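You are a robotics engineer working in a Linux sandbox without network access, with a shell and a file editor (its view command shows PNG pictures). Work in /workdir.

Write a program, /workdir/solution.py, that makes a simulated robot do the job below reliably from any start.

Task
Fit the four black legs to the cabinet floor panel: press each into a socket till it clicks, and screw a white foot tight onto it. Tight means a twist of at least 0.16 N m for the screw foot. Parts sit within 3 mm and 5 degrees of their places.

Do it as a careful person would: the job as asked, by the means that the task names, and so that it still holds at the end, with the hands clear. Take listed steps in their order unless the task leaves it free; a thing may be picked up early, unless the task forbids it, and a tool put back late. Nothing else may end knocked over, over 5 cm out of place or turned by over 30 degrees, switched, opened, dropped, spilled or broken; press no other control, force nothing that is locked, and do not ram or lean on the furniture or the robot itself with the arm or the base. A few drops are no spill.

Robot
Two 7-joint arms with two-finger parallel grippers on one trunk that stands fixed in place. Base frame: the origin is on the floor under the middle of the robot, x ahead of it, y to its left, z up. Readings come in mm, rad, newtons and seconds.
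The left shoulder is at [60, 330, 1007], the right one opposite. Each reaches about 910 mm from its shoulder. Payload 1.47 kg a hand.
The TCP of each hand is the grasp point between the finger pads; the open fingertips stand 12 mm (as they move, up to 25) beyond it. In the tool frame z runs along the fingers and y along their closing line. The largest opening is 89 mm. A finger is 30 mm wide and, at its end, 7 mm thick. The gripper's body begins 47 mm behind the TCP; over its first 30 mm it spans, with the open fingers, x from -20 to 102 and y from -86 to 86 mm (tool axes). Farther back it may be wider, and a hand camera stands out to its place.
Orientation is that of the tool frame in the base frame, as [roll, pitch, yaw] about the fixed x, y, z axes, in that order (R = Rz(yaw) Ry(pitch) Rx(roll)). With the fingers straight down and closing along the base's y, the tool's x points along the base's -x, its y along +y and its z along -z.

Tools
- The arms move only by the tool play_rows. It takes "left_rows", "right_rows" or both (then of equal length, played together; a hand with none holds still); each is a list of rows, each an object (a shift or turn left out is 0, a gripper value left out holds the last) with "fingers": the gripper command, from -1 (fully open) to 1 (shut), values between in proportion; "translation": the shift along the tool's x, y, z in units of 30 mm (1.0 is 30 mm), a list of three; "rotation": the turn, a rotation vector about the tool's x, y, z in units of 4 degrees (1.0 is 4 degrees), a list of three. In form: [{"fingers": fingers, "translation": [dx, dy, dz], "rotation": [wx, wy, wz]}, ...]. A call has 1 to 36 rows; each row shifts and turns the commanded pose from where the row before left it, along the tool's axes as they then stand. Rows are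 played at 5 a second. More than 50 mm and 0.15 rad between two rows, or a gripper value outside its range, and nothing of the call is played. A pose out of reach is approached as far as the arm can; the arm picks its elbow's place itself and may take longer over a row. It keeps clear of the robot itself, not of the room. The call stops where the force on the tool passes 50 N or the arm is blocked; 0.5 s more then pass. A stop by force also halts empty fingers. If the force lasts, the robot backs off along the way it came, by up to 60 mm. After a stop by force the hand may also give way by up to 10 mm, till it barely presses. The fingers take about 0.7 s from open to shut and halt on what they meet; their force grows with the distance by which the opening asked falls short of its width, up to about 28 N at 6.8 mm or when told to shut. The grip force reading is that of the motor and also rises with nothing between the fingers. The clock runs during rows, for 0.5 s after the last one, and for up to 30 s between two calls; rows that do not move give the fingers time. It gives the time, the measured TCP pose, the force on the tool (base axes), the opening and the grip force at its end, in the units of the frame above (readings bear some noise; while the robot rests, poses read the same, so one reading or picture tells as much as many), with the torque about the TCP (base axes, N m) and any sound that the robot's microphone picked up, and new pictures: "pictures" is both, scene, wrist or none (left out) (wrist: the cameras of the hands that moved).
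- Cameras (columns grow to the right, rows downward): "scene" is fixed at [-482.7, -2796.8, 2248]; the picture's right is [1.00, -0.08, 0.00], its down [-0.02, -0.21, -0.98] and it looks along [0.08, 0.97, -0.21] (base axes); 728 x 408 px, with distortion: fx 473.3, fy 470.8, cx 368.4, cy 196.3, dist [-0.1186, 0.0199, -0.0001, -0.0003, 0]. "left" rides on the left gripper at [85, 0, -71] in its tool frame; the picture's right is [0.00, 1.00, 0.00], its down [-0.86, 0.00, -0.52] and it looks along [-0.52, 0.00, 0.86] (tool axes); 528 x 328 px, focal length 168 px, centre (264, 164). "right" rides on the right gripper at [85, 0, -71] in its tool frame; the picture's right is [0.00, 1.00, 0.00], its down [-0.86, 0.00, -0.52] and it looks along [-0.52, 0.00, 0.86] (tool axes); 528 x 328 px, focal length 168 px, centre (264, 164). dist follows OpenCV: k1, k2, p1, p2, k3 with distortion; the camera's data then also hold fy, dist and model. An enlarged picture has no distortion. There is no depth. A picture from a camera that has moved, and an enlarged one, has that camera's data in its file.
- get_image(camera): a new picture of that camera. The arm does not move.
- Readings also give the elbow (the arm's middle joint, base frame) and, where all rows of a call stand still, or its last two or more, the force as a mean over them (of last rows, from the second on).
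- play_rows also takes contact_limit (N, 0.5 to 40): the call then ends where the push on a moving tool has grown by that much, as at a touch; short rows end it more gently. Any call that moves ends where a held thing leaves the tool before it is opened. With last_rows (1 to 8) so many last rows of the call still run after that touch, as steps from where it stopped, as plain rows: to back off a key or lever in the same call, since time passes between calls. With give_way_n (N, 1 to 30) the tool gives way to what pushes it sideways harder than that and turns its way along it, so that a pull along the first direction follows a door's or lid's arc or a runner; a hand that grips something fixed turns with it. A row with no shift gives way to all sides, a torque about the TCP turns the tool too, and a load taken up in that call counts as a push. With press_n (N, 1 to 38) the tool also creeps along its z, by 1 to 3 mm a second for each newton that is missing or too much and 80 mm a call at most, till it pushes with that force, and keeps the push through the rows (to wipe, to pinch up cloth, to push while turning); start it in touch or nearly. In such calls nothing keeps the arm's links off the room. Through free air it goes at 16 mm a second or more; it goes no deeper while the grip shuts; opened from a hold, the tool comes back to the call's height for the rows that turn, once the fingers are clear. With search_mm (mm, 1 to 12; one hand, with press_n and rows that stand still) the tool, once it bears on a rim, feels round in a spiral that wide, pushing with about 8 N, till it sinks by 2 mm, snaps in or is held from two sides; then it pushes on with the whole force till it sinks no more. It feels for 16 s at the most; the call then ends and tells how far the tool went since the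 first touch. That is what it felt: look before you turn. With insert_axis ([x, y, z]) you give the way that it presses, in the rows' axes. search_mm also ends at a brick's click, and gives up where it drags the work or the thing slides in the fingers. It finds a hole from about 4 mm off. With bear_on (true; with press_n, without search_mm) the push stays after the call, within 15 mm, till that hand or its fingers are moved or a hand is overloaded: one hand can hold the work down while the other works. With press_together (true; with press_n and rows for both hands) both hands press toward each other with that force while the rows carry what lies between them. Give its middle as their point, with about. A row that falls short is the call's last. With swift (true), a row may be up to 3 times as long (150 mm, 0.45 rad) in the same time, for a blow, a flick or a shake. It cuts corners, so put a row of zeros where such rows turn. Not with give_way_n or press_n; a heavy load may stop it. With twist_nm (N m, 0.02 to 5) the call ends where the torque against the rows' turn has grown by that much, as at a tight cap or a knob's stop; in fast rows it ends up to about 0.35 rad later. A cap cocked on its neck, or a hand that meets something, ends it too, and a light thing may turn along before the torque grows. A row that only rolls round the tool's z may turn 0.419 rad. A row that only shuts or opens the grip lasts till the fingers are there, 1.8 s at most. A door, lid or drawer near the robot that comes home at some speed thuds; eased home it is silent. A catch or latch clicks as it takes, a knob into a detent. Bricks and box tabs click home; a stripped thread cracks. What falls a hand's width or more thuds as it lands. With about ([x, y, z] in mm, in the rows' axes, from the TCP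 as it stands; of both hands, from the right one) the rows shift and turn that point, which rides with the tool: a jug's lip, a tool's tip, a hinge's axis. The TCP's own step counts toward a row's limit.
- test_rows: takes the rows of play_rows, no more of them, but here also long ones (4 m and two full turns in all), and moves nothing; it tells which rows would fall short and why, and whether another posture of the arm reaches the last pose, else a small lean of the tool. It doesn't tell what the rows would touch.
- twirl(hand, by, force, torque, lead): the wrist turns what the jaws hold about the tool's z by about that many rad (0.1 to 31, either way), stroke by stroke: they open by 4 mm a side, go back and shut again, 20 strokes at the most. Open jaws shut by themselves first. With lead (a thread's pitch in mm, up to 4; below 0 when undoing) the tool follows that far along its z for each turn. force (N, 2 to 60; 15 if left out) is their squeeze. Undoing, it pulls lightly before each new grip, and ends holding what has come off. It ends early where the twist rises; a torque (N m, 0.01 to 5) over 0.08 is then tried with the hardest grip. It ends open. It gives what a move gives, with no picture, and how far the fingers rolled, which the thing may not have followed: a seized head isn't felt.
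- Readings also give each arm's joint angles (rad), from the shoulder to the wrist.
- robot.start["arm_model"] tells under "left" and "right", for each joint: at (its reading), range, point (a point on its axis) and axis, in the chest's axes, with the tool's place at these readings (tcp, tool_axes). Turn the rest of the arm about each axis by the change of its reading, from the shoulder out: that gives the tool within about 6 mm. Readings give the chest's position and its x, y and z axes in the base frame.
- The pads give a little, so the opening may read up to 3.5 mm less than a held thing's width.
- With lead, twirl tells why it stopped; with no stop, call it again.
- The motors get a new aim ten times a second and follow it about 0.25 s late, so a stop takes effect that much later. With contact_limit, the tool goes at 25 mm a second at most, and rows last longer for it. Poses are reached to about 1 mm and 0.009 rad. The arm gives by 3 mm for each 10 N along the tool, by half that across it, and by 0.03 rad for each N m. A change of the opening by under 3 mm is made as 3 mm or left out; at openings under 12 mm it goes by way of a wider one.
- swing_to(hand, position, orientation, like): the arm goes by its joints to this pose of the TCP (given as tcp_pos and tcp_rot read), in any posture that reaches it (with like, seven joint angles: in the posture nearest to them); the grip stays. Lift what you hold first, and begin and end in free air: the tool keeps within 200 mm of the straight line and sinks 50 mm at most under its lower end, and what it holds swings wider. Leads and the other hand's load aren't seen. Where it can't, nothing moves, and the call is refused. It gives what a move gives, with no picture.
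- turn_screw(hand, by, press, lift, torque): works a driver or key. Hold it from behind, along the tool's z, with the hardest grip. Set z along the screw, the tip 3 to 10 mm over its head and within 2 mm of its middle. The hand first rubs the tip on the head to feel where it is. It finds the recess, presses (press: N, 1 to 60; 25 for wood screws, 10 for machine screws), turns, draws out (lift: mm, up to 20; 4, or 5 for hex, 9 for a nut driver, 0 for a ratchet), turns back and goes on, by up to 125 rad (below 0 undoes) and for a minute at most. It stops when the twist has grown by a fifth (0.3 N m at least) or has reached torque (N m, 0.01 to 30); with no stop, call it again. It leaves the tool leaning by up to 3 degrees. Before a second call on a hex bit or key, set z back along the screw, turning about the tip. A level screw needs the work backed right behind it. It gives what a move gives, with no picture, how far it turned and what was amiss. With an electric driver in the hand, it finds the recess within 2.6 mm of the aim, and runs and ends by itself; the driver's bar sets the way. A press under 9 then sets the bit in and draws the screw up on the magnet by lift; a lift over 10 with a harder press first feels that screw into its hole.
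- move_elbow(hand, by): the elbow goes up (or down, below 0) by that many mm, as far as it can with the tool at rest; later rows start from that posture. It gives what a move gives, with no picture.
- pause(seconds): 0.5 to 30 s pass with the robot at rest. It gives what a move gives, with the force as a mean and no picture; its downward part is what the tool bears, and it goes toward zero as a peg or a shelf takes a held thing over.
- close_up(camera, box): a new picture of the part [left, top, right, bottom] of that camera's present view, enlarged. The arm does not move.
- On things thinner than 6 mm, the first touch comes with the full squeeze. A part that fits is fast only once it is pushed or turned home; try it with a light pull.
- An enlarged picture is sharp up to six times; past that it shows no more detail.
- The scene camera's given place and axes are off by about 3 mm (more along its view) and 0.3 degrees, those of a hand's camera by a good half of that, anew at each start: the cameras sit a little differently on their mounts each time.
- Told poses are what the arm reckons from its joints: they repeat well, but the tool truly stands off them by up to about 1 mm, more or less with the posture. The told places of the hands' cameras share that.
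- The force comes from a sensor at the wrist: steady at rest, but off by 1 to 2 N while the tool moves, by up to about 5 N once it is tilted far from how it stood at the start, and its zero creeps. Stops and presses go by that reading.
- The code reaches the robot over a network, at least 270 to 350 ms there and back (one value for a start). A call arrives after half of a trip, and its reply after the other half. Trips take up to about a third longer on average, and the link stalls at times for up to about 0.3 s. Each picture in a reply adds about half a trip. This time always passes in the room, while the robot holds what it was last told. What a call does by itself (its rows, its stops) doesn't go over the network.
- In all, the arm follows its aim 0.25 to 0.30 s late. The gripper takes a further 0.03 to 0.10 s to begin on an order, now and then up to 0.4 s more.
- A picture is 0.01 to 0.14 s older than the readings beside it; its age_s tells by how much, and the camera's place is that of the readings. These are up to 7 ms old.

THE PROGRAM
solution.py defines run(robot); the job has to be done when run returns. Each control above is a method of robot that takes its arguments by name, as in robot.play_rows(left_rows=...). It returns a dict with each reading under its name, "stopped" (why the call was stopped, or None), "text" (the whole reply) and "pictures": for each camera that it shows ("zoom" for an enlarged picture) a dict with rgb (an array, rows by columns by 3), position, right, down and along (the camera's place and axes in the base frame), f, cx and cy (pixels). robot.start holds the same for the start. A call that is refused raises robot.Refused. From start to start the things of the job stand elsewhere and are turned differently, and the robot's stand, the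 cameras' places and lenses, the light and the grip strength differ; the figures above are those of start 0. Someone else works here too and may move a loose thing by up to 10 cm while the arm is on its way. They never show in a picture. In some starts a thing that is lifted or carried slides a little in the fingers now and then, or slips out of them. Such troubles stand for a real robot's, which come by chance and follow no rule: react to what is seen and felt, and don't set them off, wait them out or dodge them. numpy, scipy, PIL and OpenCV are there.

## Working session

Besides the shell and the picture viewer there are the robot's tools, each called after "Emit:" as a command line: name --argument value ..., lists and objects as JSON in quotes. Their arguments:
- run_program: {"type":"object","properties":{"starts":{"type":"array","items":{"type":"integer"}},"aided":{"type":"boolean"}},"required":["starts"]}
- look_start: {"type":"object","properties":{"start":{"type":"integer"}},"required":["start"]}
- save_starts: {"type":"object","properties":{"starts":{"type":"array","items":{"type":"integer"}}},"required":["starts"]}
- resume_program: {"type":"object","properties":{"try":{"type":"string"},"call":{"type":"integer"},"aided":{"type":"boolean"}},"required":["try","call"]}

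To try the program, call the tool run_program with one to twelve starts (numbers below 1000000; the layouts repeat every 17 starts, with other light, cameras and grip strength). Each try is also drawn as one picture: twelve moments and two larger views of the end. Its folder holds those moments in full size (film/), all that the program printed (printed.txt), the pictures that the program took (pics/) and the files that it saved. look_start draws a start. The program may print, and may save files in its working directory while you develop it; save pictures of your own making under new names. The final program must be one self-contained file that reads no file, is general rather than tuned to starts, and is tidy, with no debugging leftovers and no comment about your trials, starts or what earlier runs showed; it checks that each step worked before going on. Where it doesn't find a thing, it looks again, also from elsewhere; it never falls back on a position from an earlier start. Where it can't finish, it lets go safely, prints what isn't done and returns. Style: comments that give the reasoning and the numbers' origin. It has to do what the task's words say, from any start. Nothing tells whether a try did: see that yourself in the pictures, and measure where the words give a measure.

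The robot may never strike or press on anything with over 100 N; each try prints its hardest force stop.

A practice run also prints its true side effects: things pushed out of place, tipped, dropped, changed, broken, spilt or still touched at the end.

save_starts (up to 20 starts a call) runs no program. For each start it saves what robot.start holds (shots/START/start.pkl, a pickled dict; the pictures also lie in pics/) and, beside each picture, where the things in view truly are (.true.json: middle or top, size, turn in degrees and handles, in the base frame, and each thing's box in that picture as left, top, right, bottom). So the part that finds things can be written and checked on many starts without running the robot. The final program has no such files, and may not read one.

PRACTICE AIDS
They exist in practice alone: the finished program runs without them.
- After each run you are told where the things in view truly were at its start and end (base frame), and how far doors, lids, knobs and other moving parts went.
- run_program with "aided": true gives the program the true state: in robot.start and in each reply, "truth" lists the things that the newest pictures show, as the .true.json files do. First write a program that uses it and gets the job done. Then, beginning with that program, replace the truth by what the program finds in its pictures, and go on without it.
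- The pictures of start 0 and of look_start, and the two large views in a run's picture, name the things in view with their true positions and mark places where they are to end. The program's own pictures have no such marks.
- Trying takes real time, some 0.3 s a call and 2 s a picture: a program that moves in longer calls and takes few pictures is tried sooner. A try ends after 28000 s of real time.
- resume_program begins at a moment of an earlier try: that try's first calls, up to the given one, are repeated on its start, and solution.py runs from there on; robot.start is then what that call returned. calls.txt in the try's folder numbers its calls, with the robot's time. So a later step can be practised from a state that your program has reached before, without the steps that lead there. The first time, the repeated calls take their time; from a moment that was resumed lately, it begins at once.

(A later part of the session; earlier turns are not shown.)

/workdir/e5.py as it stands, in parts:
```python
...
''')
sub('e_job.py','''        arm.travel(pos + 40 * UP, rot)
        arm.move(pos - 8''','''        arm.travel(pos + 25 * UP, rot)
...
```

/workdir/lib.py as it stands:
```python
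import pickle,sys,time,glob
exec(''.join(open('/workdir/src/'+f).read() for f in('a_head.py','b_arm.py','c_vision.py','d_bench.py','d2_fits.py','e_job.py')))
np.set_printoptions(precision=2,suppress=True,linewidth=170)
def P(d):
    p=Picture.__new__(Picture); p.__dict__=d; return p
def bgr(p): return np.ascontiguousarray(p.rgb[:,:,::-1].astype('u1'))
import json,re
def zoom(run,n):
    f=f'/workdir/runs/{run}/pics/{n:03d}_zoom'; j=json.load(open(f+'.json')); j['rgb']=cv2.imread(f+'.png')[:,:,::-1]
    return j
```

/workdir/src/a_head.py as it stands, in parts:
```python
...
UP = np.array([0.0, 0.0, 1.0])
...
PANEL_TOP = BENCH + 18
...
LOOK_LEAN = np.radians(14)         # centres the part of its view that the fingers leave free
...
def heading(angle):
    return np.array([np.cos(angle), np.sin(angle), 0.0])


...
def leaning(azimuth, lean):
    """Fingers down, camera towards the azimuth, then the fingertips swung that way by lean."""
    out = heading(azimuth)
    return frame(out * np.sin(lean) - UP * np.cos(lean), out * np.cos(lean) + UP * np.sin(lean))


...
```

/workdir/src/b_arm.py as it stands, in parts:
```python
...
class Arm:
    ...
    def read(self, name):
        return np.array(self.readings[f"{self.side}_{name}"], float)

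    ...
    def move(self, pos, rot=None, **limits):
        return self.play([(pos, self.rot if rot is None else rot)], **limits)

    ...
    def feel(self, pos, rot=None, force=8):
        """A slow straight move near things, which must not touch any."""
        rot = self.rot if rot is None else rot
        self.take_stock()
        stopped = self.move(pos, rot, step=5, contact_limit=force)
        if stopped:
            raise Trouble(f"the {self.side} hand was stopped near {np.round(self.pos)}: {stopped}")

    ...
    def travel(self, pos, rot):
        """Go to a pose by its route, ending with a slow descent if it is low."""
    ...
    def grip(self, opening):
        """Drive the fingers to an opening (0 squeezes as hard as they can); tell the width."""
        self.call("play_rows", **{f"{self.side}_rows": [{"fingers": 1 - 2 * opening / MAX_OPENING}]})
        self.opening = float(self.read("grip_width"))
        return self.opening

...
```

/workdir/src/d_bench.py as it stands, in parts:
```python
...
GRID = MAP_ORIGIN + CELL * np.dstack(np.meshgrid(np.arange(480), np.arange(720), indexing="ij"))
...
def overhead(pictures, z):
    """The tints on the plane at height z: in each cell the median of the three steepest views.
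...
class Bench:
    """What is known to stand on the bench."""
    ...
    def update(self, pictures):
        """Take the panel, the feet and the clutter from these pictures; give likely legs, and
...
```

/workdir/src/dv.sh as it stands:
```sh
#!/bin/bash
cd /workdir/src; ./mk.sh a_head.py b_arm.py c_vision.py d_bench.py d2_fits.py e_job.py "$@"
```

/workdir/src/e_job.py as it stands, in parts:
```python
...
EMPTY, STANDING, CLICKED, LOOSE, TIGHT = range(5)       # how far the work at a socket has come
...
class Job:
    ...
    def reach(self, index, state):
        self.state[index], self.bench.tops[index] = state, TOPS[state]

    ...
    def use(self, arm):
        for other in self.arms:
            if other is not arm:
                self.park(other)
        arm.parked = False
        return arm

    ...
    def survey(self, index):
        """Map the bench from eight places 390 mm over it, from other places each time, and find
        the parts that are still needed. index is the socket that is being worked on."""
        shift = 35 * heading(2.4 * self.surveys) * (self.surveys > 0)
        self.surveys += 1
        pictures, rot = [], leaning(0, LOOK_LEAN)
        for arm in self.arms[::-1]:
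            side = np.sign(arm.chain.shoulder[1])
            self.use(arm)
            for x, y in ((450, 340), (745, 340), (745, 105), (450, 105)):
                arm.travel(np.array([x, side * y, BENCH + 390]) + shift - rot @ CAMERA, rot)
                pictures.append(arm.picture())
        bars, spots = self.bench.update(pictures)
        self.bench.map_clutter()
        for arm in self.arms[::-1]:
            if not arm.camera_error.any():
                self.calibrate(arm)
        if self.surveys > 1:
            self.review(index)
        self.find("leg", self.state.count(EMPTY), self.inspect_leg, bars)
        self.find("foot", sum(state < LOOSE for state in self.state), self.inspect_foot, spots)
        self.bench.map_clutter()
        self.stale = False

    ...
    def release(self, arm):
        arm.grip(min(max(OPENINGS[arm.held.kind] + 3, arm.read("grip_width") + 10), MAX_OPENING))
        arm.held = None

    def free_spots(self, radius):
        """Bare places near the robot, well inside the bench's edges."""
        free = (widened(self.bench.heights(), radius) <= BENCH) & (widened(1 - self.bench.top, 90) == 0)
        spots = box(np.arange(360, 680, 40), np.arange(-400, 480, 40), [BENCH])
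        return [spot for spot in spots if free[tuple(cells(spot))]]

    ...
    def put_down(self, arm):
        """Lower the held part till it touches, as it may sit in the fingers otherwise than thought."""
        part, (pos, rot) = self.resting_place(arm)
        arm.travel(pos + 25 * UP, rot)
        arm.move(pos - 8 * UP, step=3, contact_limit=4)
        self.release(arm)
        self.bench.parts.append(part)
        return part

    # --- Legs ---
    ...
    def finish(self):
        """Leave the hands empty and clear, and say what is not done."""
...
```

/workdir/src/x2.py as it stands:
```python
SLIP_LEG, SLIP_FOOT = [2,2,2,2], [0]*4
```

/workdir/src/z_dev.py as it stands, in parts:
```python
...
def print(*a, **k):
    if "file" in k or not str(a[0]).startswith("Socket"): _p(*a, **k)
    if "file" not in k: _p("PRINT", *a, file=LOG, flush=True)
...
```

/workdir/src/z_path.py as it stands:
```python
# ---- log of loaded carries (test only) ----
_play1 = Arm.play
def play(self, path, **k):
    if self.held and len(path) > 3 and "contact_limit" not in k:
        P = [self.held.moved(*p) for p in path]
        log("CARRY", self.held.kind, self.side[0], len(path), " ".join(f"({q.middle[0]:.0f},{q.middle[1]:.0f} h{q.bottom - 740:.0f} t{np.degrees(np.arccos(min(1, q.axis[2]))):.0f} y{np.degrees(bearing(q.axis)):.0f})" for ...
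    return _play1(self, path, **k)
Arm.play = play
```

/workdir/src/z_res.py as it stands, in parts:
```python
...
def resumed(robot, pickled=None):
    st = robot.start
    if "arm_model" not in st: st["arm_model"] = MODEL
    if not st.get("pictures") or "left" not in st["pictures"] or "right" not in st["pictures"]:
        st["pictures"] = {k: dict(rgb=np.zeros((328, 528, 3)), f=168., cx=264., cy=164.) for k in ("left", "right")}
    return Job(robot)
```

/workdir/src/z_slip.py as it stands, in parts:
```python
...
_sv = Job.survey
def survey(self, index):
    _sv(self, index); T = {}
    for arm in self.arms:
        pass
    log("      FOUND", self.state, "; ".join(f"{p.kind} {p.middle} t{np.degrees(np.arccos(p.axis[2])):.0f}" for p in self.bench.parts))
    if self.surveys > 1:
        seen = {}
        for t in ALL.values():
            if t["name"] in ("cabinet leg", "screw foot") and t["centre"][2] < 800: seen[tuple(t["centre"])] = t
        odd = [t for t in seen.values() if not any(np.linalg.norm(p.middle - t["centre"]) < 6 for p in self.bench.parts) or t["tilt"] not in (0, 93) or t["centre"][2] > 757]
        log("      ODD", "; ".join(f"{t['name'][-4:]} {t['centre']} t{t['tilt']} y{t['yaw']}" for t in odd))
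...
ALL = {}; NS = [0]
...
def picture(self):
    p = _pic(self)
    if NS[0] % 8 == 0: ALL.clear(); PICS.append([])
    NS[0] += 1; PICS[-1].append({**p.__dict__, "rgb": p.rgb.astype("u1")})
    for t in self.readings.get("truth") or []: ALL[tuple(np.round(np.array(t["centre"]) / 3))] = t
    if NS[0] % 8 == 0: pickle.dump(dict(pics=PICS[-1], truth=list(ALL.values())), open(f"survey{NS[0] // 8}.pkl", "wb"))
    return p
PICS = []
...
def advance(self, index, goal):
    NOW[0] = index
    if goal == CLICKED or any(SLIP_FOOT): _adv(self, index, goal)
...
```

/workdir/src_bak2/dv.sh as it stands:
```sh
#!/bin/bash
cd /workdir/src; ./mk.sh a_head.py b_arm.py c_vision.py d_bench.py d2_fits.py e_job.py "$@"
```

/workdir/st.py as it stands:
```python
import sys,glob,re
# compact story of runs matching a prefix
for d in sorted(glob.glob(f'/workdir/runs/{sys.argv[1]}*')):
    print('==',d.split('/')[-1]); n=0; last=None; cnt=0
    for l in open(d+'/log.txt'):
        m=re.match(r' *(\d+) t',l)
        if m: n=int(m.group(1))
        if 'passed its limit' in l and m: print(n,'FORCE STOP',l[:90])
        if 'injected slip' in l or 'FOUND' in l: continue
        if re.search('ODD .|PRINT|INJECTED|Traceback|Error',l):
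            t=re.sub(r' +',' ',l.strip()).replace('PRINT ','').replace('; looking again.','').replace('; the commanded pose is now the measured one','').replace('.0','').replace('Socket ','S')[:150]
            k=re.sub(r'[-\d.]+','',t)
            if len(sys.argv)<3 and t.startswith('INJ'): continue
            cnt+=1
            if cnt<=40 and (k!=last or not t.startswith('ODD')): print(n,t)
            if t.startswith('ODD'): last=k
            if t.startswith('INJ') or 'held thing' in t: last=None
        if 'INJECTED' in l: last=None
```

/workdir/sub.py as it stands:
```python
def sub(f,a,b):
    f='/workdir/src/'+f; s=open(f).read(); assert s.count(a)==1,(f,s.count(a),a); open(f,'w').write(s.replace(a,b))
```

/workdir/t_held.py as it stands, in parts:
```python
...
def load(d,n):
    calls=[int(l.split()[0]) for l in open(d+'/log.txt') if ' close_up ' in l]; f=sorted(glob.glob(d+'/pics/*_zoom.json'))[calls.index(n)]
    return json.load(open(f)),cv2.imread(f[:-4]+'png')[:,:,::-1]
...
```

Emit:
run_program --starts '[2,12,8,11]' --aided true

```text
start 2: the program ran to its end; ended at 1303 s after 583 calls; force stops 0; side effects: none; picture: runs/032_start2/film.png
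truly, at the start (base frame, mm): cabinet leg middle [637.0, 177.0, 757.0], turned -139.0 degrees; cabinet leg middle [575.0, 213.0, 757.0], turned 120.0 degrees; cabinet leg middle [746.0, 180.0, 757.0], turned 40.0 degrees; cabinet leg middle [773.0, 264.0, 757.0], turned -113.0 degrees; screw foot middle [479.0, -220.0, 756.0], turned -74.0 degrees; screw foot middle [596.0, -252.0, 756.0], turned 7.0 degrees; screw foot middle [682.0, -256.0, 756.0], turned 163.0 degrees; screw foot middle [695.0, -339.0, 756.0], turned 55.0 degrees; blue pipe stub middle [580.0, 345.0, 780.0], turned -90.0 degrees; blue pipe stub middle [580.0, 395.0, 780.0], turned -90.0 degrees; red pipe stub middle [630.0, 345.0, 780.0], turned -90.0 degrees; red pipe stub middle [630.0, 395.0, 780.0], turned -90.0 degrees; blue pipe stub middle [580.0, 445.0, 780.0], turned -90.0 degrees; pipe block middle [605.0, 395.0, 752.0], turned -90.0 degrees; red pipe stub middle [630.0, 445.0, 780.0], turned -90.0 degrees; pressure gauge middle [700.0, 355.0, 757.0], turned -90.0 degrees
truly, at the end (base frame, mm): cabinet leg middle [708.0, 75.0, 809.0], turned 155.0 degrees; cabinet leg middle [584.0, 75.0, 809.0], turned -89.0 degrees; cabinet leg middle [584.0, -145.0, 809.0], turned 67.0 degrees; cabinet leg middle [708.0, -145.0, 809.0], turned 16.0 degrees; screw foot middle [479.0, -220.0, 756.0], turned -74.0 degrees; screw foot middle [596.0, -252.0, 756.0], turned 7.0 degrees; screw foot middle [682.0, -256.0, 756.0], turned 163.0 degrees; screw foot middle [695.0, -339.0, 756.0], turned 55.0 degrees; blue pipe stub middle [580.0, 445.0, 780.0], turned -90.0 degrees; blue pipe stub middle [580.0, 395.0, 780.0], turned -90.0 degrees; red pipe stub middle [630.0, 445.0, 780.0], turned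 -90.0 degrees; blue pipe stub middle [580.0, 345.0, 780.0], turned -90.0 degrees; red pipe stub middle [630.0, 395.0, 780.0], turned -90.0 degrees; pipe block middle [605.0, 395.0, 752.0], turned -90.0 degrees; red pipe stub middle [630.0, 345.0, 780.0], turned -90.0 degrees
Not done: socket 1 has a leg without a foot.
Not done: socket 2 has a leg without a foot.
Not done: socket 3 has a leg without a foot.
Not done: socket 4 has a leg without a foot.
calls 583 cpu 58

start 12: the program ran to its end; ended at 1347 s after 595 calls; force stops 0; side effects: none; picture: runs/032_start12/film.png
truly, at the start (base frame, mm): cabinet leg middle [539.0, 258.0, 757.0], turned -59.0 degrees; cabinet leg middle [825.0, 217.0, 757.0], turned -141.0 degrees; cabinet leg middle [638.0, 222.0, 757.0], turned -121.0 degrees; cabinet leg middle [407.0, 75.0, 757.0], turned -66.0 degrees; screw foot middle [568.0, -239.0, 756.0], turned -136.0 degrees; screw foot middle [437.0, -118.0, 756.0], turned 97.0 degrees; screw foot middle [695.0, -243.0, 756.0], turned -107.0 degrees; screw foot middle [724.0, -324.0, 756.0], turned 52.0 degrees; blue pipe stub middle [580.0, 345.0, 780.0], turned -90.0 degrees; red pipe stub middle [630.0, 345.0, 780.0], turned -90.0 degrees; blue pipe stub middle [580.0, 395.0, 780.0], turned -90.0 degrees; red pipe stub middle [630.0, 395.0, 780.0], turned -90.0 degrees; pipe block middle [605.0, 395.0, 752.0], turned -90.0 degrees; blue pipe stub middle [580.0, 445.0, 780.0], turned -90.0 degrees; red pipe stub middle [630.0, 445.0, 780.0], turned -90.0 degrees; pressure gauge middle [700.0, 355.0, 757.0], turned -90.0 degrees
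truly, at the end (base frame, mm): cabinet leg middle [583.0, -145.0, 809.0], turned 145.0 degrees; cabinet leg middle [707.0, -145.0, 809.0], turned 73.0 degrees; cabinet leg middle [268.0, 222.0, 757.0], turned -172.0 degrees; screw foot middle [568.0, -239.0, 756.0], turned -136.0 degrees; screw foot middle [437.0, -118.0, 756.0], turned 97.0 degrees; screw foot middle [695.0, -243.0, 756.0], turned -107.0 degrees; screw foot middle [724.0, -324.0, 756.0], turned 52.0 degrees; blue pipe stub middle [580.0, 445.0, 780.0], turned -90.0 degrees; blue pipe stub middle [580.0, 395.0, 780.0], turned -90.0 degrees; blue pipe stub middle [580.0, 345.0, 780.0], turned -90.0 degrees; pipe block middle [605.0, 395.0, 752.0], turned -90.0 degrees
Not done: socket 1 has a leg without a foot.
Not done: socket 2 has a leg without a foot.
Not done: socket 3 has a leg without a foot.
Not done: socket 4 has no leg.
calls 595 cpu 76

start 8: the program ran to its end; ended at 1037 s after 482 calls; force stops 0; side effects: none; picture: runs/032_start8/film.png
truly, at the start (base frame, mm): cabinet leg middle [388.0, 65.0, 757.0], turned -3.0 degrees; cabinet leg middle [767.0, 216.0, 757.0], turned 11.0 degrees; cabinet leg middle [684.0, 165.0, 757.0], turned 76.0 degrees; cabinet leg middle [516.0, 154.0, 757.0], turned -151.0 degrees; screw foot middle [460.0, -185.0, 756.0], turned -67.0 degrees; screw foot middle [593.0, -350.0, 756.0], turned 74.0 degrees; screw foot middle [822.0, -354.0, 756.0], turned -21.0 degrees; screw foot middle [519.0, -362.0, 756.0], turned -177.0 degrees; cabinet floor panel middle [645.0, -85.0, 759.0], turned -90.0 degrees; blue pipe stub middle [580.0, 295.0, 780.0], turned -90.0 degrees; red pipe stub middle [630.0, 295.0, 780.0],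 turned -90.0 degrees; blue pipe stub middle [580.0, 345.0, 780.0], turned -90.0 degrees
truly, at the end (base frame, mm): cabinet leg middle [707.0, 25.0, 809.0], turned 31.0 degrees; cabinet leg middle [583.0, -195.0, 809.0], turned -115.0 degrees; cabinet leg middle [583.0, 25.0, 809.0], turned 56.0 degrees; cabinet leg middle [707.0, -195.0, 809.0], turned 88.0 degrees; screw foot middle [460.0, -185.0, 756.0], turned -67.0 degrees; screw foot middle [593.0, -350.0, 756.0], turned 74.0 degrees; screw foot middle [822.0, -354.0, 756.0], turned -21.0 degrees; screw foot middle [519.0, -362.0, 756.0], turned -177.0 degrees; blue pipe stub middle [580.0, 395.0, 780.0], turned -90.0 degrees; blue pipe stub middle [580.0, 345.0, 780.0], turned -90.0 degrees; red pipe stub middle [630.0, 395.0, 780.0], turned -90.0 degrees; blue pipe stub middle [580.0, 295.0, 780.0], turned -90.0 degrees; red pipe stub middle [630.0, 345.0, 780.0], turned -90.0 degrees; pipe block middle [605.0, 345.0, 752.0], turned -90.0 degrees
Not done: socket 1 has a leg without a foot.
Not done: socket 2 has a leg without a foot.
Not done: socket 3 has a leg without a foot.
Not done: socket 4 has a leg without a foot.
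calls 482 cpu 46

start 11: the program ran to its end; ended at 956 s after 467 calls; force stops 0; side effects: none; picture: runs/032_start11/film.png
truly, at the start (base frame, mm): cabinet leg middle [444.0, 107.0, 757.0], turned -171.0 degrees; cabinet leg middle [439.0, 322.0, 757.0], turned -28.0 degrees; cabinet leg middle [624.0, 200.0, 757.0], turned 35.0 degrees; cabinet leg middle [498.0, 197.0, 757.0], turned 129.0 degrees; screw foot middle [751.0, -228.0, 756.0], turned 90.0 degrees; screw foot middle [659.0, -278.0, 756.0], turned 87.0 degrees; screw foot middle [558.0, -259.0, 756.0], turned 125.0 degrees; screw foot middle [837.0, -288.0, 756.0], turned -84.0 degrees; blue pipe stub middle [580.0, 345.0, 780.0], turned -90.0 degrees; red pipe stub middle [630.0, 345.0, 780.0], turned -90.0 degrees; cabinet floor panel middle [645.0, -35.0, 759.0], turned -90.0 degrees; blue pipe stub middle [580.0, 395.0, 780.0], turned -90.0 degrees; red pipe stub middle [630.0, 395.0, 780.0], turned -90.0 degrees; pipe block middle [605.0, 395.0, 752.0], turned -90.0 degrees; blue pipe stub middle [580.0, 445.0, 780.0], turned -90.0 degrees; pressure gauge middle [700.0, 355.0, 757.0], turned -90.0 degrees
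truly, at the end (base frame, mm): cabinet leg middle [708.0, -145.0, 809.0], turned -70.0 degrees; cabinet leg middle [584.0, 74.0, 809.0], turned 143.0 degrees; cabinet leg middle [584.0, -146.0, 809.0], turned -10.0 degrees; cabinet leg middle [708.0, 75.0, 809.0], turned -172.0 degrees; screw foot middle [751.0, -228.0, 756.0], turned 90.0 degrees; screw foot middle [659.0, -278.0, 756.0], turned 87.0 degrees; screw foot middle [558.0, -259.0, 756.0], turned 125.0 degrees; screw foot middle [837.0, -288.0, 756.0], turned -84.0 degrees; blue pipe stub middle [580.0, 445.0, 780.0], turned -90.0 degrees; blue pipe stub middle [580.0, 395.0, 780.0], turned -90.0 degrees; red pipe stub middle [630.0, 445.0, 780.0], turned -90.0 degrees; blue pipe stub middle [580.0, 345.0, 780.0], turned -90.0 degrees; red pipe stub middle [630.0, 395.0, 780.0], turned -90.0 degrees; pipe block middle [605.0, 395.0, 752.0], turned -90.0 degrees; red pipe stub middle [630.0, 345.0, 780.0], turned -90.0 degrees
Not done: socket 1 has a leg without a foot.
Not done: socket 2 has a leg without a foot.
Not done: socket 3 has a leg without a foot.
Not done: socket 4 has a leg without a foot.
calls 467 cpu 43
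```

```bash
cd /workdir; grep -c INJECTED runs/032*/log.txt; python3 st.py 032 | cut -c1-150; grep -E "INJECTED|FOUND" runs/032_start12/log.txt | sed -E 's/foot \[[^]]*\] t0;? ?//g' | cut -c1-150 | tail -14
```

```text
runs/032_start11/log.txt:7
runs/032_start12/log.txt:5
runs/032_start2/log.txt:8
runs/032_start8/log.txt:7
== 032_start11
83 ODD leg [641, -75, 775] t93 y34
467 Not done: socket 1 has a leg without a foot.
467 Not done: socket 2 has a leg without a foot.
467 Not done: socket 3 has a leg without a foot.
467 Not done: socket 4 has a leg without a foot.
== 032_start12
81 ODD leg [577, 6, 775] t93 y3
289 ODD leg [672, -104, 775] t93 y99; leg [268, 222, 757] t93 y-172
379 S4: no loose leg is to be seen within reach
412 ODD leg [268, 222, 757] t93 y-172
412 S4: no loose leg is to be seen within reach
445 S4: no loose leg is to be seen within reach
470 S4: no loose leg is to be seen within reach
500 S4: no loose leg is to be seen within reach
531 S4: no loose leg is to be seen within reach
565 S4: no loose leg is to be seen within reach
594 S4: no loose leg is to be seen within reach
595 Not done: socket 1 has a leg without a foot.
595 Not done: socket 2 has a leg without a foot.
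595 Not done: socket 3 has a leg without a foot.
595 Not done: socket 4 has no leg.
== 032_start2
81 ODD leg [683, -65, 775] t93 y-23
258 S2: the leg is no longer at [440. 0. 757.]
583 Not done: socket 1 has a leg without a foot.
583 Not done: socket 2 has a leg without a foot.
583 Not done: socket 3 has a leg without a foot.
583 Not done: socket 4 has a leg without a foot.
== 032_start8
482 Not done: socket 1 has a leg without a foot.
482 Not done: socket 2 has a leg without a foot.
482 Not done: socket 3 has a leg without a foot.
482 Not done: socket 4 has a leg without a foot.
      FOUND [2, 0, 0, 0] leg [688.9   8.8 775. ] t93; leg [409.5  75.3 757. ] t93; leg [541.  258.3 757. ] t93
INJECTED leg [520.7 140.5 807.3]
      FOUND [2, 0, 0, 0] leg [541.1 258.1 757. ] t93; leg [409.5  75.  757. ] t93
INJECTED leg [ 588.4 -126.   870.2]
      FOUND [2, 2, 0, 0] leg [ 674.  -103.6  775. ] t93
INJECTED leg [602.2  -9.7 851.8]
      FOUND [2, 2, 0, 0] leg [663.1 -43.3 775. ] t93
      FOUND [2, 2, 2, 0] 
      FOUND [2, 2, 2, 0] 
      FOUND [2, 2, 2, 0] 
      FOUND [2, 2, 2, 0] 
      FOUND [2, 2, 2, 0] 
      FOUND [2, 2, 2, 0] 
      FOUND [2, 2, 2, 0] 
```

```bash
cd /workdir; cat > map1.py <<'EOF'
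exec(open('lib.py').read())
d=pickle.load(open(sys.argv[1],'rb')); pics=[P({**x,'rgb':x['rgb'].astype(np.float32)}) for x in d['pics']]
b=Bench(); bars,spots=b.update(pics); print([x.middle for x in bars],[x.middle for x in spots])
t=overhead(pics,PANEL_TOP); im=np.dstack([np.clip(128+150*t[...,0],0,255)]*3); im[...,2]+=200*np.nan_to_num(t[...,1]); im=np.nan_to_num(im).clip(0,255).astype('u1')
e=cv2.morphologyEx(b.top,cv2.MORPH_GRADIENT,np.ones((2,2),'u1'))>0; im[e]=(0,255,0)
print('top near x', GRID[b.top>0][:,0].min(), 'y', GRID[b.top>0][:,1].min(), GRID[b.top>0][:,1].max())
p=bgr(pics[4]); p2=bgr(pics[7]); right=np.vstack([cv2.resize(p,(386,240)),cv2.resize(p2,(386,240))])
cv2.imwrite('pics/m.png',np.hstack([im[::-1,::-1],right]))
EOF
python3 map1.py runs/032_start12/survey7.pkl; grep -n -B12 "no longer at" runs/032_start2/log.txt | cut -c1-200 | grep -v "truth" | head -20
```

```text
[array([ 710.  , -364.  ,  756.99]), array([ 746.  , -364.  ,  756.99]), array([ 710.  , -194.  ,  756.99]), array([ 824.  , -338.  ,  756.99]), array([ 868.  , -190.  ,  756.99])] [array([910., 454., 756.]), array([ 818., -162.,  756.]), array([ 906., -328.,  756.]), array([862., 598., 756.]), array([ 830., -360.,  756.]), array([910., 648., 756.]), array([820., -62., 756.]), array([ 912., -260.,  756.]), array([912.,  82., 756.]), array([872., 738., 756.]), array([702., 362., 756.]), array([832.,  78., 756.]), array([546., 708., 756.]), array([864., 448., 756.]), array([826., -16., 756.]), array([ 688., -366.,  756.]), array([858., 688., 756.]), array([ 914., -198.,  756.]), array([912., 734., 756.]), array([ 874., -130.,  756.]), array([702., 430., 756.]), array([ 806., -314.,  756.]), array([ 508., -364.,  756.]), array([916., 690., 756.]), array([ 758., -368.,  756.]), array([ 870.,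 -182.,  756.]), array([ 814., -102.,  756.]), array([912., -90., 756.]), array([912., -14., 756.]), array([858., 492., 756.]), array([824.,  24., 756.]), array([872.,  86., 756.]), array([ 912., -148.,  756.]), array([912.,  26., 756.]), array([910., 608., 756.]), array([ 800., -264.,  756.]), array([ 804., -216.,  756.]), array([898., -52., 756.]), array([918., 560., 756.]), array([918., 520., 756.]), array([854., 648., 756.])]
top near x 304.0 y -376.0 738.0
399-251 t583 l stand_leg/fetch_leg/pick 2  p[624.8 177.9 792.2] lean2 az-38 F[ 0.1  0.  -0.3] Tz-0.01 w31.5 q[ 0.  -0.   0.7 -0.4]  
400-CARRY leg l 15 (629,175 h51 t93 y142) (590,120 h58 t92 y122) (563,90 h58 t92 y109) (515,47 h50 t92 y89) (484,25 h24 t92 y77) (440,0 h25 t93 y60) max 58
401-252 t587 l fetch_leg/put_down/travel 15  p[442.1   4.9 792. ] lean2 az240 F[-0.1  0.  -0.4] Tz-0.02 w31.5 q[ 0.4 -0.2  0.7 -1.3]  
402-253 t590 l stand_leg/fetch_leg/put_down 11 {'contact_limit': 4} p[442.4   3.6 767.3] lean2 az240 F[ 0.2 -0.3  0.4] Tz0.00 w31.5 q[ 0.4 -0.2  0.6 -1.2] STOP[stopped in row 11 (left hand): the force
403-      text: left joints allow a turn about the tool's z of: [2.269, -5.236] | head pan, tilt: [-0.086, 0.883] | stopped in row 11 (left hand): the force on the tool changed by as much as was asked
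404-254 t591 l put_down/release/grip 1  p[442.3   3.7 767.3] lean2 az240 F[0.1 0.  0.2] Tz-0.01 w47.1 q[ 0.4 -0.2  0.6 -1.2]  
405-255 t593 l fetch_leg/pick/grip 1  p[442.3   3.6 767.3] lean2 az240 F[ 0.2 -0.1  0. ] Tz-0.01 w44.1 q[ 0.4 -0.2  0.6 -1.2]  
406-256 t596 l fetch_leg/pick/travel 11  p[449.5  18.  825.4] lean48 az240 F[ 0.2  0.8 -0.1] Tz0.01 w44.1 q[ 0.7  0.7  0.9 -2.2]  
407-257 t598 l pick/travel/move_elbow move_elbow {'by': 150} p[450.6  18.8 825.4] lean48 az240 F[ 0.6  0.5 -0.1] Tz-0.03 w44.1 q[ 0.5  0.8  1.  -2.3]  
408-258 t0 l pick/sight/close_up close_up  p[450.6  18.8 825.4] lean48 az240 F[ 0.6  0.5 -0.1] Tz-0.03 w44.1 q[ 0.5  0.8  1.  -2.3]  
410-      fit#84 pick/sight/fit_lying_leg change[-2.08, 9.71, -0.6, 0.06, -0.0] share 0.46 mid[427.2  -3.8 756.7]
411:PRINT Socket 2: the leg is no longer at [440.   0. 757.]; looking again.
```

View /workdir/pics/m.png

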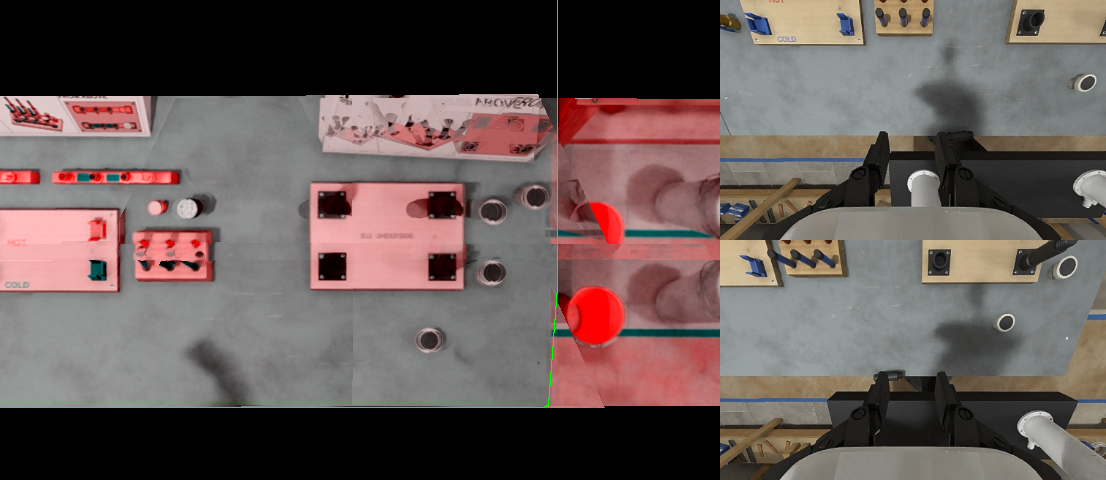

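```bash
cd /workdir; cat > e6.py <<'EOF'
from sub import sub
sub('e_job.py','''        """Map the bench from eight places 390 mm over it, from other places each time, and find
        the parts that are still needed. index is the socket that is being worked on."""
        shift = 35 * heading(2.4 * self.surveys) * (self.surveys > 0)
        self.surveys += 1
        pictures, rot = [], leaning(0, LOOK_LEAN)
        for arm in self.arms[::-1]:
            side = np.sign(arm.chain.shoulder[1])
            self.use(arm)
            for x, y in ((450, 340), (745, 340), (745, 105), (450, 105)):
                arm.travel(''','''        """Map the bench from 390 mm over it, from other places each time, and find the parts that
        are still needed. index is the socket that is being worked on."""
        # One picture covers 145 mm towards the robot and 200 mm away from it.
        views = [(x, y, LOOK_LEAN) for x, y in ((450, 340), (745, 340), (745, 105), (450, 105))]
        shift, pictures = np.zeros(3), []
        if self.surveys > 0:
            # A part may have rolled up to the near edge, which a hand without lean sees.
            views += [(400, 105, 0), (400, 340, 0)]
            shift = 35 * heading(2.4 * self.surveys)
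        self.surveys += 1
        for arm in self.arms[::-1]:
            side = np.sign(arm.chain.shoulder[1])
            self.use(arm)
            for x, y, lean in views:
                rot = leaning(0, lean)
                arm.travel(''')
sub('e_job.py','''        self.release(arm)
        self.bench.parts.append(part)
        return part''','''        self.release(arm)
        self.bench.parts.append(part)
        arm.move(arm.pos + 40 * UP, step=20)
        return part''')
sub('e_job.py','np.arange(360, 680, 40)','np.arange(440, 720, 40)')
s=open('src/z_slip.py').read()
s=s.replace('''    if NS[0] % 8 == 0: ALL.clear(); PICS.append([])
    NS[0] += 1;''','''    if NS[0] == 0: ALL.clear(); PICS.append([])
    NS[0] += 1;''').replace('''    if NS[0] % 8 == 0: pickle.dump(dict(pics=PICS[-1], truth=list(ALL.values())), open(f"survey{NS[0] // 8}.pkl", "wb"))''','''    pickle.dump(dict(pics=PICS[-1], truth=list(ALL.values())), open(f"survey{len(PICS)}.pkl", "wb"))''').replace("    _sv(self, index); T = {}","    NS[0] = 0; _sv(self, index); T = {}")
open('src/z_slip.py','w').write(s)
EOF
python3 e6.py; cat src/z_res.py; grep -n "PRINT Socket 4" -B3 runs/032_start12/log.txt | grep -E "^[0-9]+-[0-9]+ t" | head -1 | cut -c1-200; grep -E "^3(4[0-9]|5[0-3]) t" runs/032_start12/log.txt | cut -c1-110;  grep FOUND runs/032_start12/log.txt | tail -1
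```

```text
MODEL = {'left': {'at': [0.70529, -0.19181, -0.22532, 2.02441, -0.04503, 1.30359, -2.64679], 'range': [[-3.05433, 3.05433], [-2.02458, 2.05949], [-3.05433, 3.05433], [-0.05236, 3.15905], [-3.05433, 3.05433], [-1.65806, 3.10669], [-3.05433, 3.05433]], 'point': [[60.0, 330.0, 0.0], [60.0, 330.0, 0.0], [17.5, 366.2, 287.6], [63.3, 342.6, 297.4], [373.6, 178.7, 282.0], [373.6, 178.7, 282.0], [440.5, 142.6, 185.0]], 'axis': [[0.0, 0.0, -1.0], [0.6483, 0.7614, 0.0], [0.1451, -0.1235, -0.9817], [0.4649, 0.8843, -0.0426], [-0.8487, 0.4588, 0.2631], [0.4758, 0.8795, 0.0009], [-0.0012, -0.0004, 1.0]], 'slides': [False, False, False, False, False, False, False], 'tcp': [440.7, 142.7, 35.2], 'tool_axes': [[-1.0, 0.001, -0.0012], [0.001, 1.0, 0.0004], [0.0012, 0.0004, -1.0]]}, 'right': {'at': [1.39173, -0.599, -0.8327, 2.18882, -0.43703, 1.4029, -2.40786], 'range': [[-3.05433, 3.05433], [-2.02458, 2.05949], [-3.05433, 3.05433], [-0.05236, 3.15905], [-3.05433, 3.05433], [-1.65806, 3.10669], [-3.05433, 3.05433]], 'point': [[60.0, -330.0, 0.0], [60.0, -330.0, 0.0], [30.6, -492.6, 242.0], [74.0, -470.8, 261.9], [355.5, -261.2, 273.1], [355.5, -261.2, 273.1], [411.8, -210.5, 175.9]], 'axis': [[0.0, 0.0, 1.0], [-0.984, 0.1781, 0.0], [-0.1004, -0.5548, 0.8259], [-0.5533, 0.721, 0.4171], [0.7321, 0.6598, -0.1693], [-0.6695, 0.7428, 0.0], [-0.0017, -0.0016, -1.0]], 'slides': [False, False, False, False, False, False, False], 'tcp': [411.6, -210.7, 26.1], 'tool_axes': [[-1.0, 0.0002, 0.0017], [0.0002, 1.0, -0.0016], [-0.0017, -0.0016, -1.0]]}}
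def resumed(robot, pickled=None):
    st = robot.start
    if "arm_model" not in st: st["arm_model"] = MODEL
    if not st.get("pictures") or "left" not in st["pictures"] or "right" not in st["pictures"]:
        st["pictures"] = {k: dict(rgb=np.zeros((328, 528, 3)), f=168., cx=264., cy=164.) for k in ("left", "right")}
    return Job(robot)
607-377 t859 r advance/advance/press_leg 1  p[ 592.1 -140.5  883.7] lean15 az40 F[-7.2  0.5 25.1] Tz0.00 w0.0 q[-1.5  1.3  1.2 -1.2]  HEARD[snap]
340 t788 l use/park/travel 21  p[ 380.3  520.4 1079.5] lean14 az29 F[ 0.  -0.6 -0.6] Tz0.03 w61.2 q[-0.3 -0.2 
341 t791 r view/look_at/travel 9  p[ 472.1 -363.3  956.8] lean14 az-5 F[-0.7  0.1  0. ] Tz0.00 w61.2 q[-0.2 -0
342 t0 r inspect_leg/view/close_up close_up  p[ 472.1 -363.3  956.8] lean14 az-5 F[-0.7  0.1  0. ] Tz0.00 w61.
343 t796 r use/park/travel 9  p[ 381.9 -520.  1080.1] lean14 az-28 F[-0.1  0.6 -0.2] Tz-0.02 w61.2 q[-0.3 -0.2
344 t797 l fetch_leg/pick/grip 1  p[ 380.9  520.3 1079.9] lean14 az29 F[-0.1 -0.4 -0.6] Tz0.02 w44.1 q[-0.3 -0
345 t803 l fetch_leg/pick/travel 25  p[641.2 -56.9 845.6] lean48 az55 F[-0.2 -0.3 -0.9] Tz0.01 w44.1 q[ 0.1 -0
346 t0 l pick/sight/close_up close_up  p[641.2 -56.9 845.6] lean48 az55 F[-0.2 -0.3 -0.9] Tz0.01 w44.1 q[ 0.1 
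347 t805 l stand_leg/fetch_leg/pick 1  p[643.2 -57.4 836.5] lean48 az55 F[-0.2 -0.3 -0.3] Tz0.01 w44.1 q[ 0.1 
348 t808 l fetch_leg/pick/feel 9 {'contact_limit': 8} p[648.1 -61.1 791.7] lean48 az55 F[-0.3 -0.4 -0.4] Tz0.0
349 t809 l fetch_leg/pick/grip 1  p[648.  -61.2 791.9] lean48 az55 F[-0.1 -0.5 -0.5] Tz0.03 w31.5 q[ 0.1 -0.9 
350 t810 l stand_leg/fetch_leg/pick 1  p[647.2 -60.8 799.5] lean48 az55 F[-0.2 -0.5 -1. ] Tz0.02 w31.5 q[ 0.1 
351 t812 l stand_leg/fetch_leg/pick 2  p[645.5 -59.7 817. ] lean48 az55 F[-0.3 -0.3 -1.2] Tz0.00 w31.5 q[ 0.1 
352 t816 l stand_leg/set_on/travel 16  p[ 589.6 -129.2  870.5] lean45 az70 F[ 0.1  0.1 -0.6] Tz0.01 w31.5 q[0.
353 t818 l set_on/travel/move_elbow move_elbow {'by': 150} p[ 589.2 -130.   870.6] lean45 az70 F[-0.2 -0.2 -0.
      FOUND [2, 2, 2, 0] foot [ 696. -242.  756.] t0; foot [ 724. -322.  756.] t0; foot [ 568. -240.  756.] t0; foot [ 438. -118.  756.] t0
```

```bash
cd /workdir; grep CAMERA runs/032_start12/log.txt; grep -E "^3(7[7-9]|80) t" runs/032_start12/log.txt | cut -c1-100; cat > src/x1.py <<'EOF'
def run(robot):
    job = resumed(robot)
    for i in range(3): job.reach(i, CLICKED)
    job.surveys = 1; job.arms[0].camera_error = np.array([.1, 0, 0]); job.arms[1].camera_error = np.array([.1, 0, 0])
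    for arm in job.arms: arm.camera_error *= 0
    for arm in job.arms: arm.grip(61); arm.feel(arm.pos + 60 * UP)
    job.advance(3, CLICKED); job.finish()
EOF
echo 'SLIP_LEG, SLIP_FOOT = [0]*4, [0]*4' > src/x2.py; src/dv.sh z_dev.py z_path.py x2.py z_slip.py z_res.py x1.py
```

```text
      CAMERA right [ 1.   0.  -3.7]
      CAMERA left [ 0.5 -0.9  1.3]
377 t859 r advance/advance/press_leg 1  p[ 592.1 -140.5  883.7] lean15 az40 F[-7.2  0.5 25.1] Tz0.00
378 t861 r advance/advance/press_leg 5  p[ 591.9 -140.5  909.3] lean15 az40 F[-0.3  0.4  0.3] Tz-0.0
379 t864 r advance/press_leg/move_elbow move_elbow {'by': 150} p[ 591.6 -140.3  909.6] lean15 az40 F
380 t865 r advance/let_go/grip 1  p[ 591.7 -140.7  909.5] lean15 az40 F[-0.5  0.3 -0.4] Tz-0.03 w61.
```

Emit:
resume_program --try "032_start12" --call 379 --aided true

```text
start 12: the program ran to its end; ended at 1062 s after 91 calls; force stops 0; side effects: none; picture: runs/033_start12/film.png
truly, at the start (base frame, mm): cabinet leg middle [539.0, 258.0, 757.0], turned -59.0 degrees; cabinet leg middle [825.0, 217.0, 757.0], turned -141.0 degrees; cabinet leg middle [638.0, 222.0, 757.0], turned -121.0 degrees; cabinet leg middle [407.0, 75.0, 757.0], turned -66.0 degrees; screw foot middle [568.0, -239.0, 756.0], turned -136.0 degrees; screw foot middle [437.0, -118.0, 756.0], turned 97.0 degrees; screw foot middle [695.0, -243.0, 756.0], turned -107.0 degrees; screw foot middle [724.0, -324.0, 756.0], turned 52.0 degrees; blue pipe stub middle [580.0, 345.0, 780.0], turned -90.0 degrees; red pipe stub middle [630.0, 345.0, 780.0], turned -90.0 degrees; blue pipe stub middle [580.0, 395.0, 780.0], turned -90.0 degrees; red pipe stub middle [630.0, 395.0, 780.0], turned -90.0 degrees; pipe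 block middle [605.0, 395.0, 752.0], turned -90.0 degrees; blue pipe stub middle [580.0, 445.0, 780.0], turned -90.0 degrees; red pipe stub middle [630.0, 445.0, 780.0], turned -90.0 degrees; pressure gauge middle [700.0, 355.0, 757.0], turned -90.0 degrees
truly, at the end (base frame, mm): cabinet leg middle [583.0, -145.0, 809.0], turned 145.0 degrees; cabinet leg middle [707.0, -145.0, 809.0], turned 73.0 degrees; cabinet leg middle [584.0, 75.0, 809.0], turned -157.0 degrees; screw foot middle [568.0, -239.0, 756.0], turned -136.0 degrees; screw foot middle [437.0, -118.0, 756.0], turned 97.0 degrees; screw foot middle [695.0, -243.0, 756.0], turned -107.0 degrees; screw foot middle [724.0, -324.0, 756.0], turned 52.0 degrees; pipe block middle [605.0, 395.0, 752.0], turned -90.0 degrees
Not done: socket 1 has a leg without a foot.
Not done: socket 2 has a leg without a foot.
Not done: socket 3 has a leg without a foot.
Not done: socket 4 has a leg without a foot.
```

```bash
cd /workdir; python3 map1.py runs/033_start12/survey1.pkl | tail -1; grep -E "PRINT|CARRY|FOUND|STOP|fit#" runs/033_start12/log.txt | cut -c1-190 | head -30
```

```text
top near x 268.0 y -376.0 738.0
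      fit#1 sight_socket/sight_socket/fit_socket change[0.51, -1.24, 5.34, -0.0] share 0.99 mid[ 585.5 -145.7  801.1]
      fit#2 sight_socket/sight_socket/fit_socket change[-0.94, 1.99, 4.9, -0.0] share 0.96 mid[ 584.6 -143.8  800.6]
      fit#3 sight_socket/sight_socket/fit_socket change[0.86, -2.3, -1.03, 0.0] share 1.00 mid[586.4  74.9 767.4]
      fit#4 sight_socket/sight_socket/fit_socket change[-0.93, 1.18, -1.35, -0.0] share 1.00 mid[585.5  76.1 767. ]
      fit#5 survey/review/fit_socket change[0.41, -1.35, 1.2, 0.0] share 1.00 mid[585.9  74.8 769.6]
      fit#6 survey/review/fit_socket change[0.42, -1.34, 1.43, 0.0] share 0.61 mid[585.9  74.8 797.2]
      fit#7 inspect_leg/best/fit_lying_leg change[-18.68, 11.23, 0.01, -0.16, 0.0] share 0.07 mid[ 673.8 -351.6  757.3]
      fit#8 inspect_leg/best/fit_lying_leg change[-3.31, -3.59, 0.01, -0.13, -0.0] share 0.09 mid[ 710.9 -361.4  757.3]
      fit#9 inspect_leg/best/fit_lying_leg change[11.99, 10.9, -0.61, 0.16, 0.0] share 0.40 mid[272.3 216.4 756.7]
      fit#10 inspect_leg/best/fit_lying_leg change[-11.27, -11.5, -2.06, 0.16, -0.0] share 0.49 mid[269.3 230.8 755.3]
      fit#11 inspect_leg/best/fit_lying_leg change[7.12, 2.8, 4.43, 0.23, 0.09] share 0.35 mid[280.7 212.9 780.6]
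      fit#12 inspect_leg/best/fit_lying_leg change[9.79, 2.08, 17.24, 0.28, 0.04] share 0.52 mid[281.9 214.9 785.8]
      fit#13 inspect_leg/best/fit_lying_leg change[11.89, 12.45, -2.2, 0.18, -0.08] share 0.66 mid[270.9 216.4 758.8]
      fit#14 inspect_leg/best/fit_lying_leg change[10.49, 8.54, 5.95, 0.1, 0.03] share 0.45 mid[274.2 214.9 766.6]
      fit#15 inspect_leg/best/fit_lying_leg change[11.14, 7.14, 5.29, 0.08, 0.1] share 0.56 mid[275.5 215.6 770. ]
      fit#16 inspect_leg/best/fit_lying_leg change[11.01, 5.63, 2.96, 0.1, 0.29] share 0.51 mid[277.1 215.5 773.2]
      fit#17 inspect_leg/best/fit_lying_leg change[-7.63, -9.65, -8.36, -0.08, -0.03] share 0.59 mid[272.9 226.4 767.1]
      fit#18 inspect_leg/best/fit_lying_leg change[-10.88, -13.6, -11.03, 0.1, -0.26] share 0.98 mid[267.6 230.5 755.2]
      fit#19 inspect_leg/best/fit_lying_leg change[-10.92, -13.62, -5.68, 0.1, -0.11] share 0.98 mid[267.6 230.5 755.2]
      fit#20 inspect_leg/best/fit_lying_leg change[-10.95, -13.61, -6.54, 0.1, 0.16] share 0.97 mid[267.6 230.5 755.1]
      fit#21 inspect_leg/best/fit_lying_leg change[-11.27, -13.68, -11.26, 0.12, 0.29] share 0.97 mid[267.4 230.9 754.8]
      fit#22 inspect_leg/best/fit_lying_leg change[-9.13, -2.36, 8.25, 0.25, 0.04] share 0.51 mid[277.9 227.9 776.6]
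      FOUND [2, 2, 2, 0] foot [ 570. -238.  756.] t0; foot [ 438. -118.  756.] t0; foot [ 696. -242.  756.] t0; foot [ 724. -322.  756.] t0; leg [268.4 222.9 754.7] t94
      fit#23 pick/sight/fit_lying_leg change[-0.77, -0.14, 0.06, 0.01, -0.02] share 0.92 mid[267.4 231.2 755.1]
CARRY leg r 22 (271,224 h22 t93 y-84) (271,271 h20 t90 y-58) (331,239 h20 t69 y-42) (429,196 h20 t46 y-40) (524,135 h26 t21 y-43) (585,76 h60 t0 y83) max 60
      fit#24 stand_leg/set_on/sight_held change[0.0, 0.48, -1.44, -0.0, 0.0] share 0.87 mid[585.8  78.9 823.6]
      fit#25 sight_socket/sight_socket/fit_socket change[0.49, -3.09, -1.13, 0.0] share 1.00 mid[586.   73.  767.3]
 66 t1013 r advance/stand_leg/set_on 10 {'contact_limit': 10} p[574.1  86.6 845.2] lean45 az130 F[-1.9  0.  -1.2] Tz-0.01 w31.5 q[-0.5 -0.3  1.2 -1.2] STOP[stopped in row 7 (right hand): the
      fit#26 sight_socket/sight_socket/fit_socket change[0.35, 1.34, 1.35, 0.0] share 1.00 mid[586.3  74.4 797.1]
 79 t1042 l advance/advance/press_leg 5 {'contact_limit': 3} p[593.2  70.2 885.5] lean15 az-30 F[-0.4  0.3  0.2] Tz0.00 w0.0 q[-1.5  1.3  1.2 -0.8] STOP[stopped in row 4 (left hand): the for
```

View /workdir/pics/m.png

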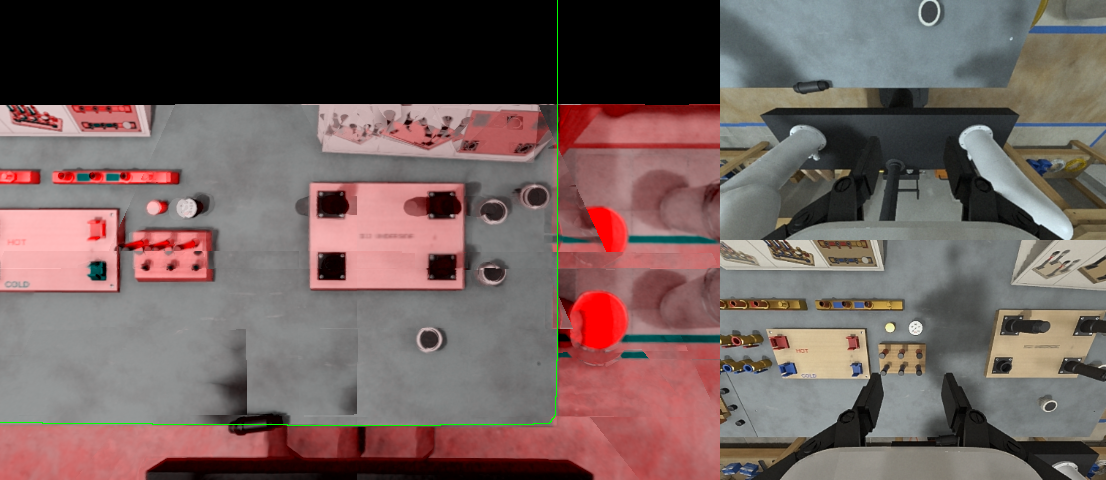

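```bash
cd /workdir; echo 'SLIP_LEG, SLIP_FOOT = [0]*4, [1,1,1,1]' > src/x2.py; src/dv.sh z_dev.py z_path.py x2.py z_slip.py
```

```text
(no output)
```

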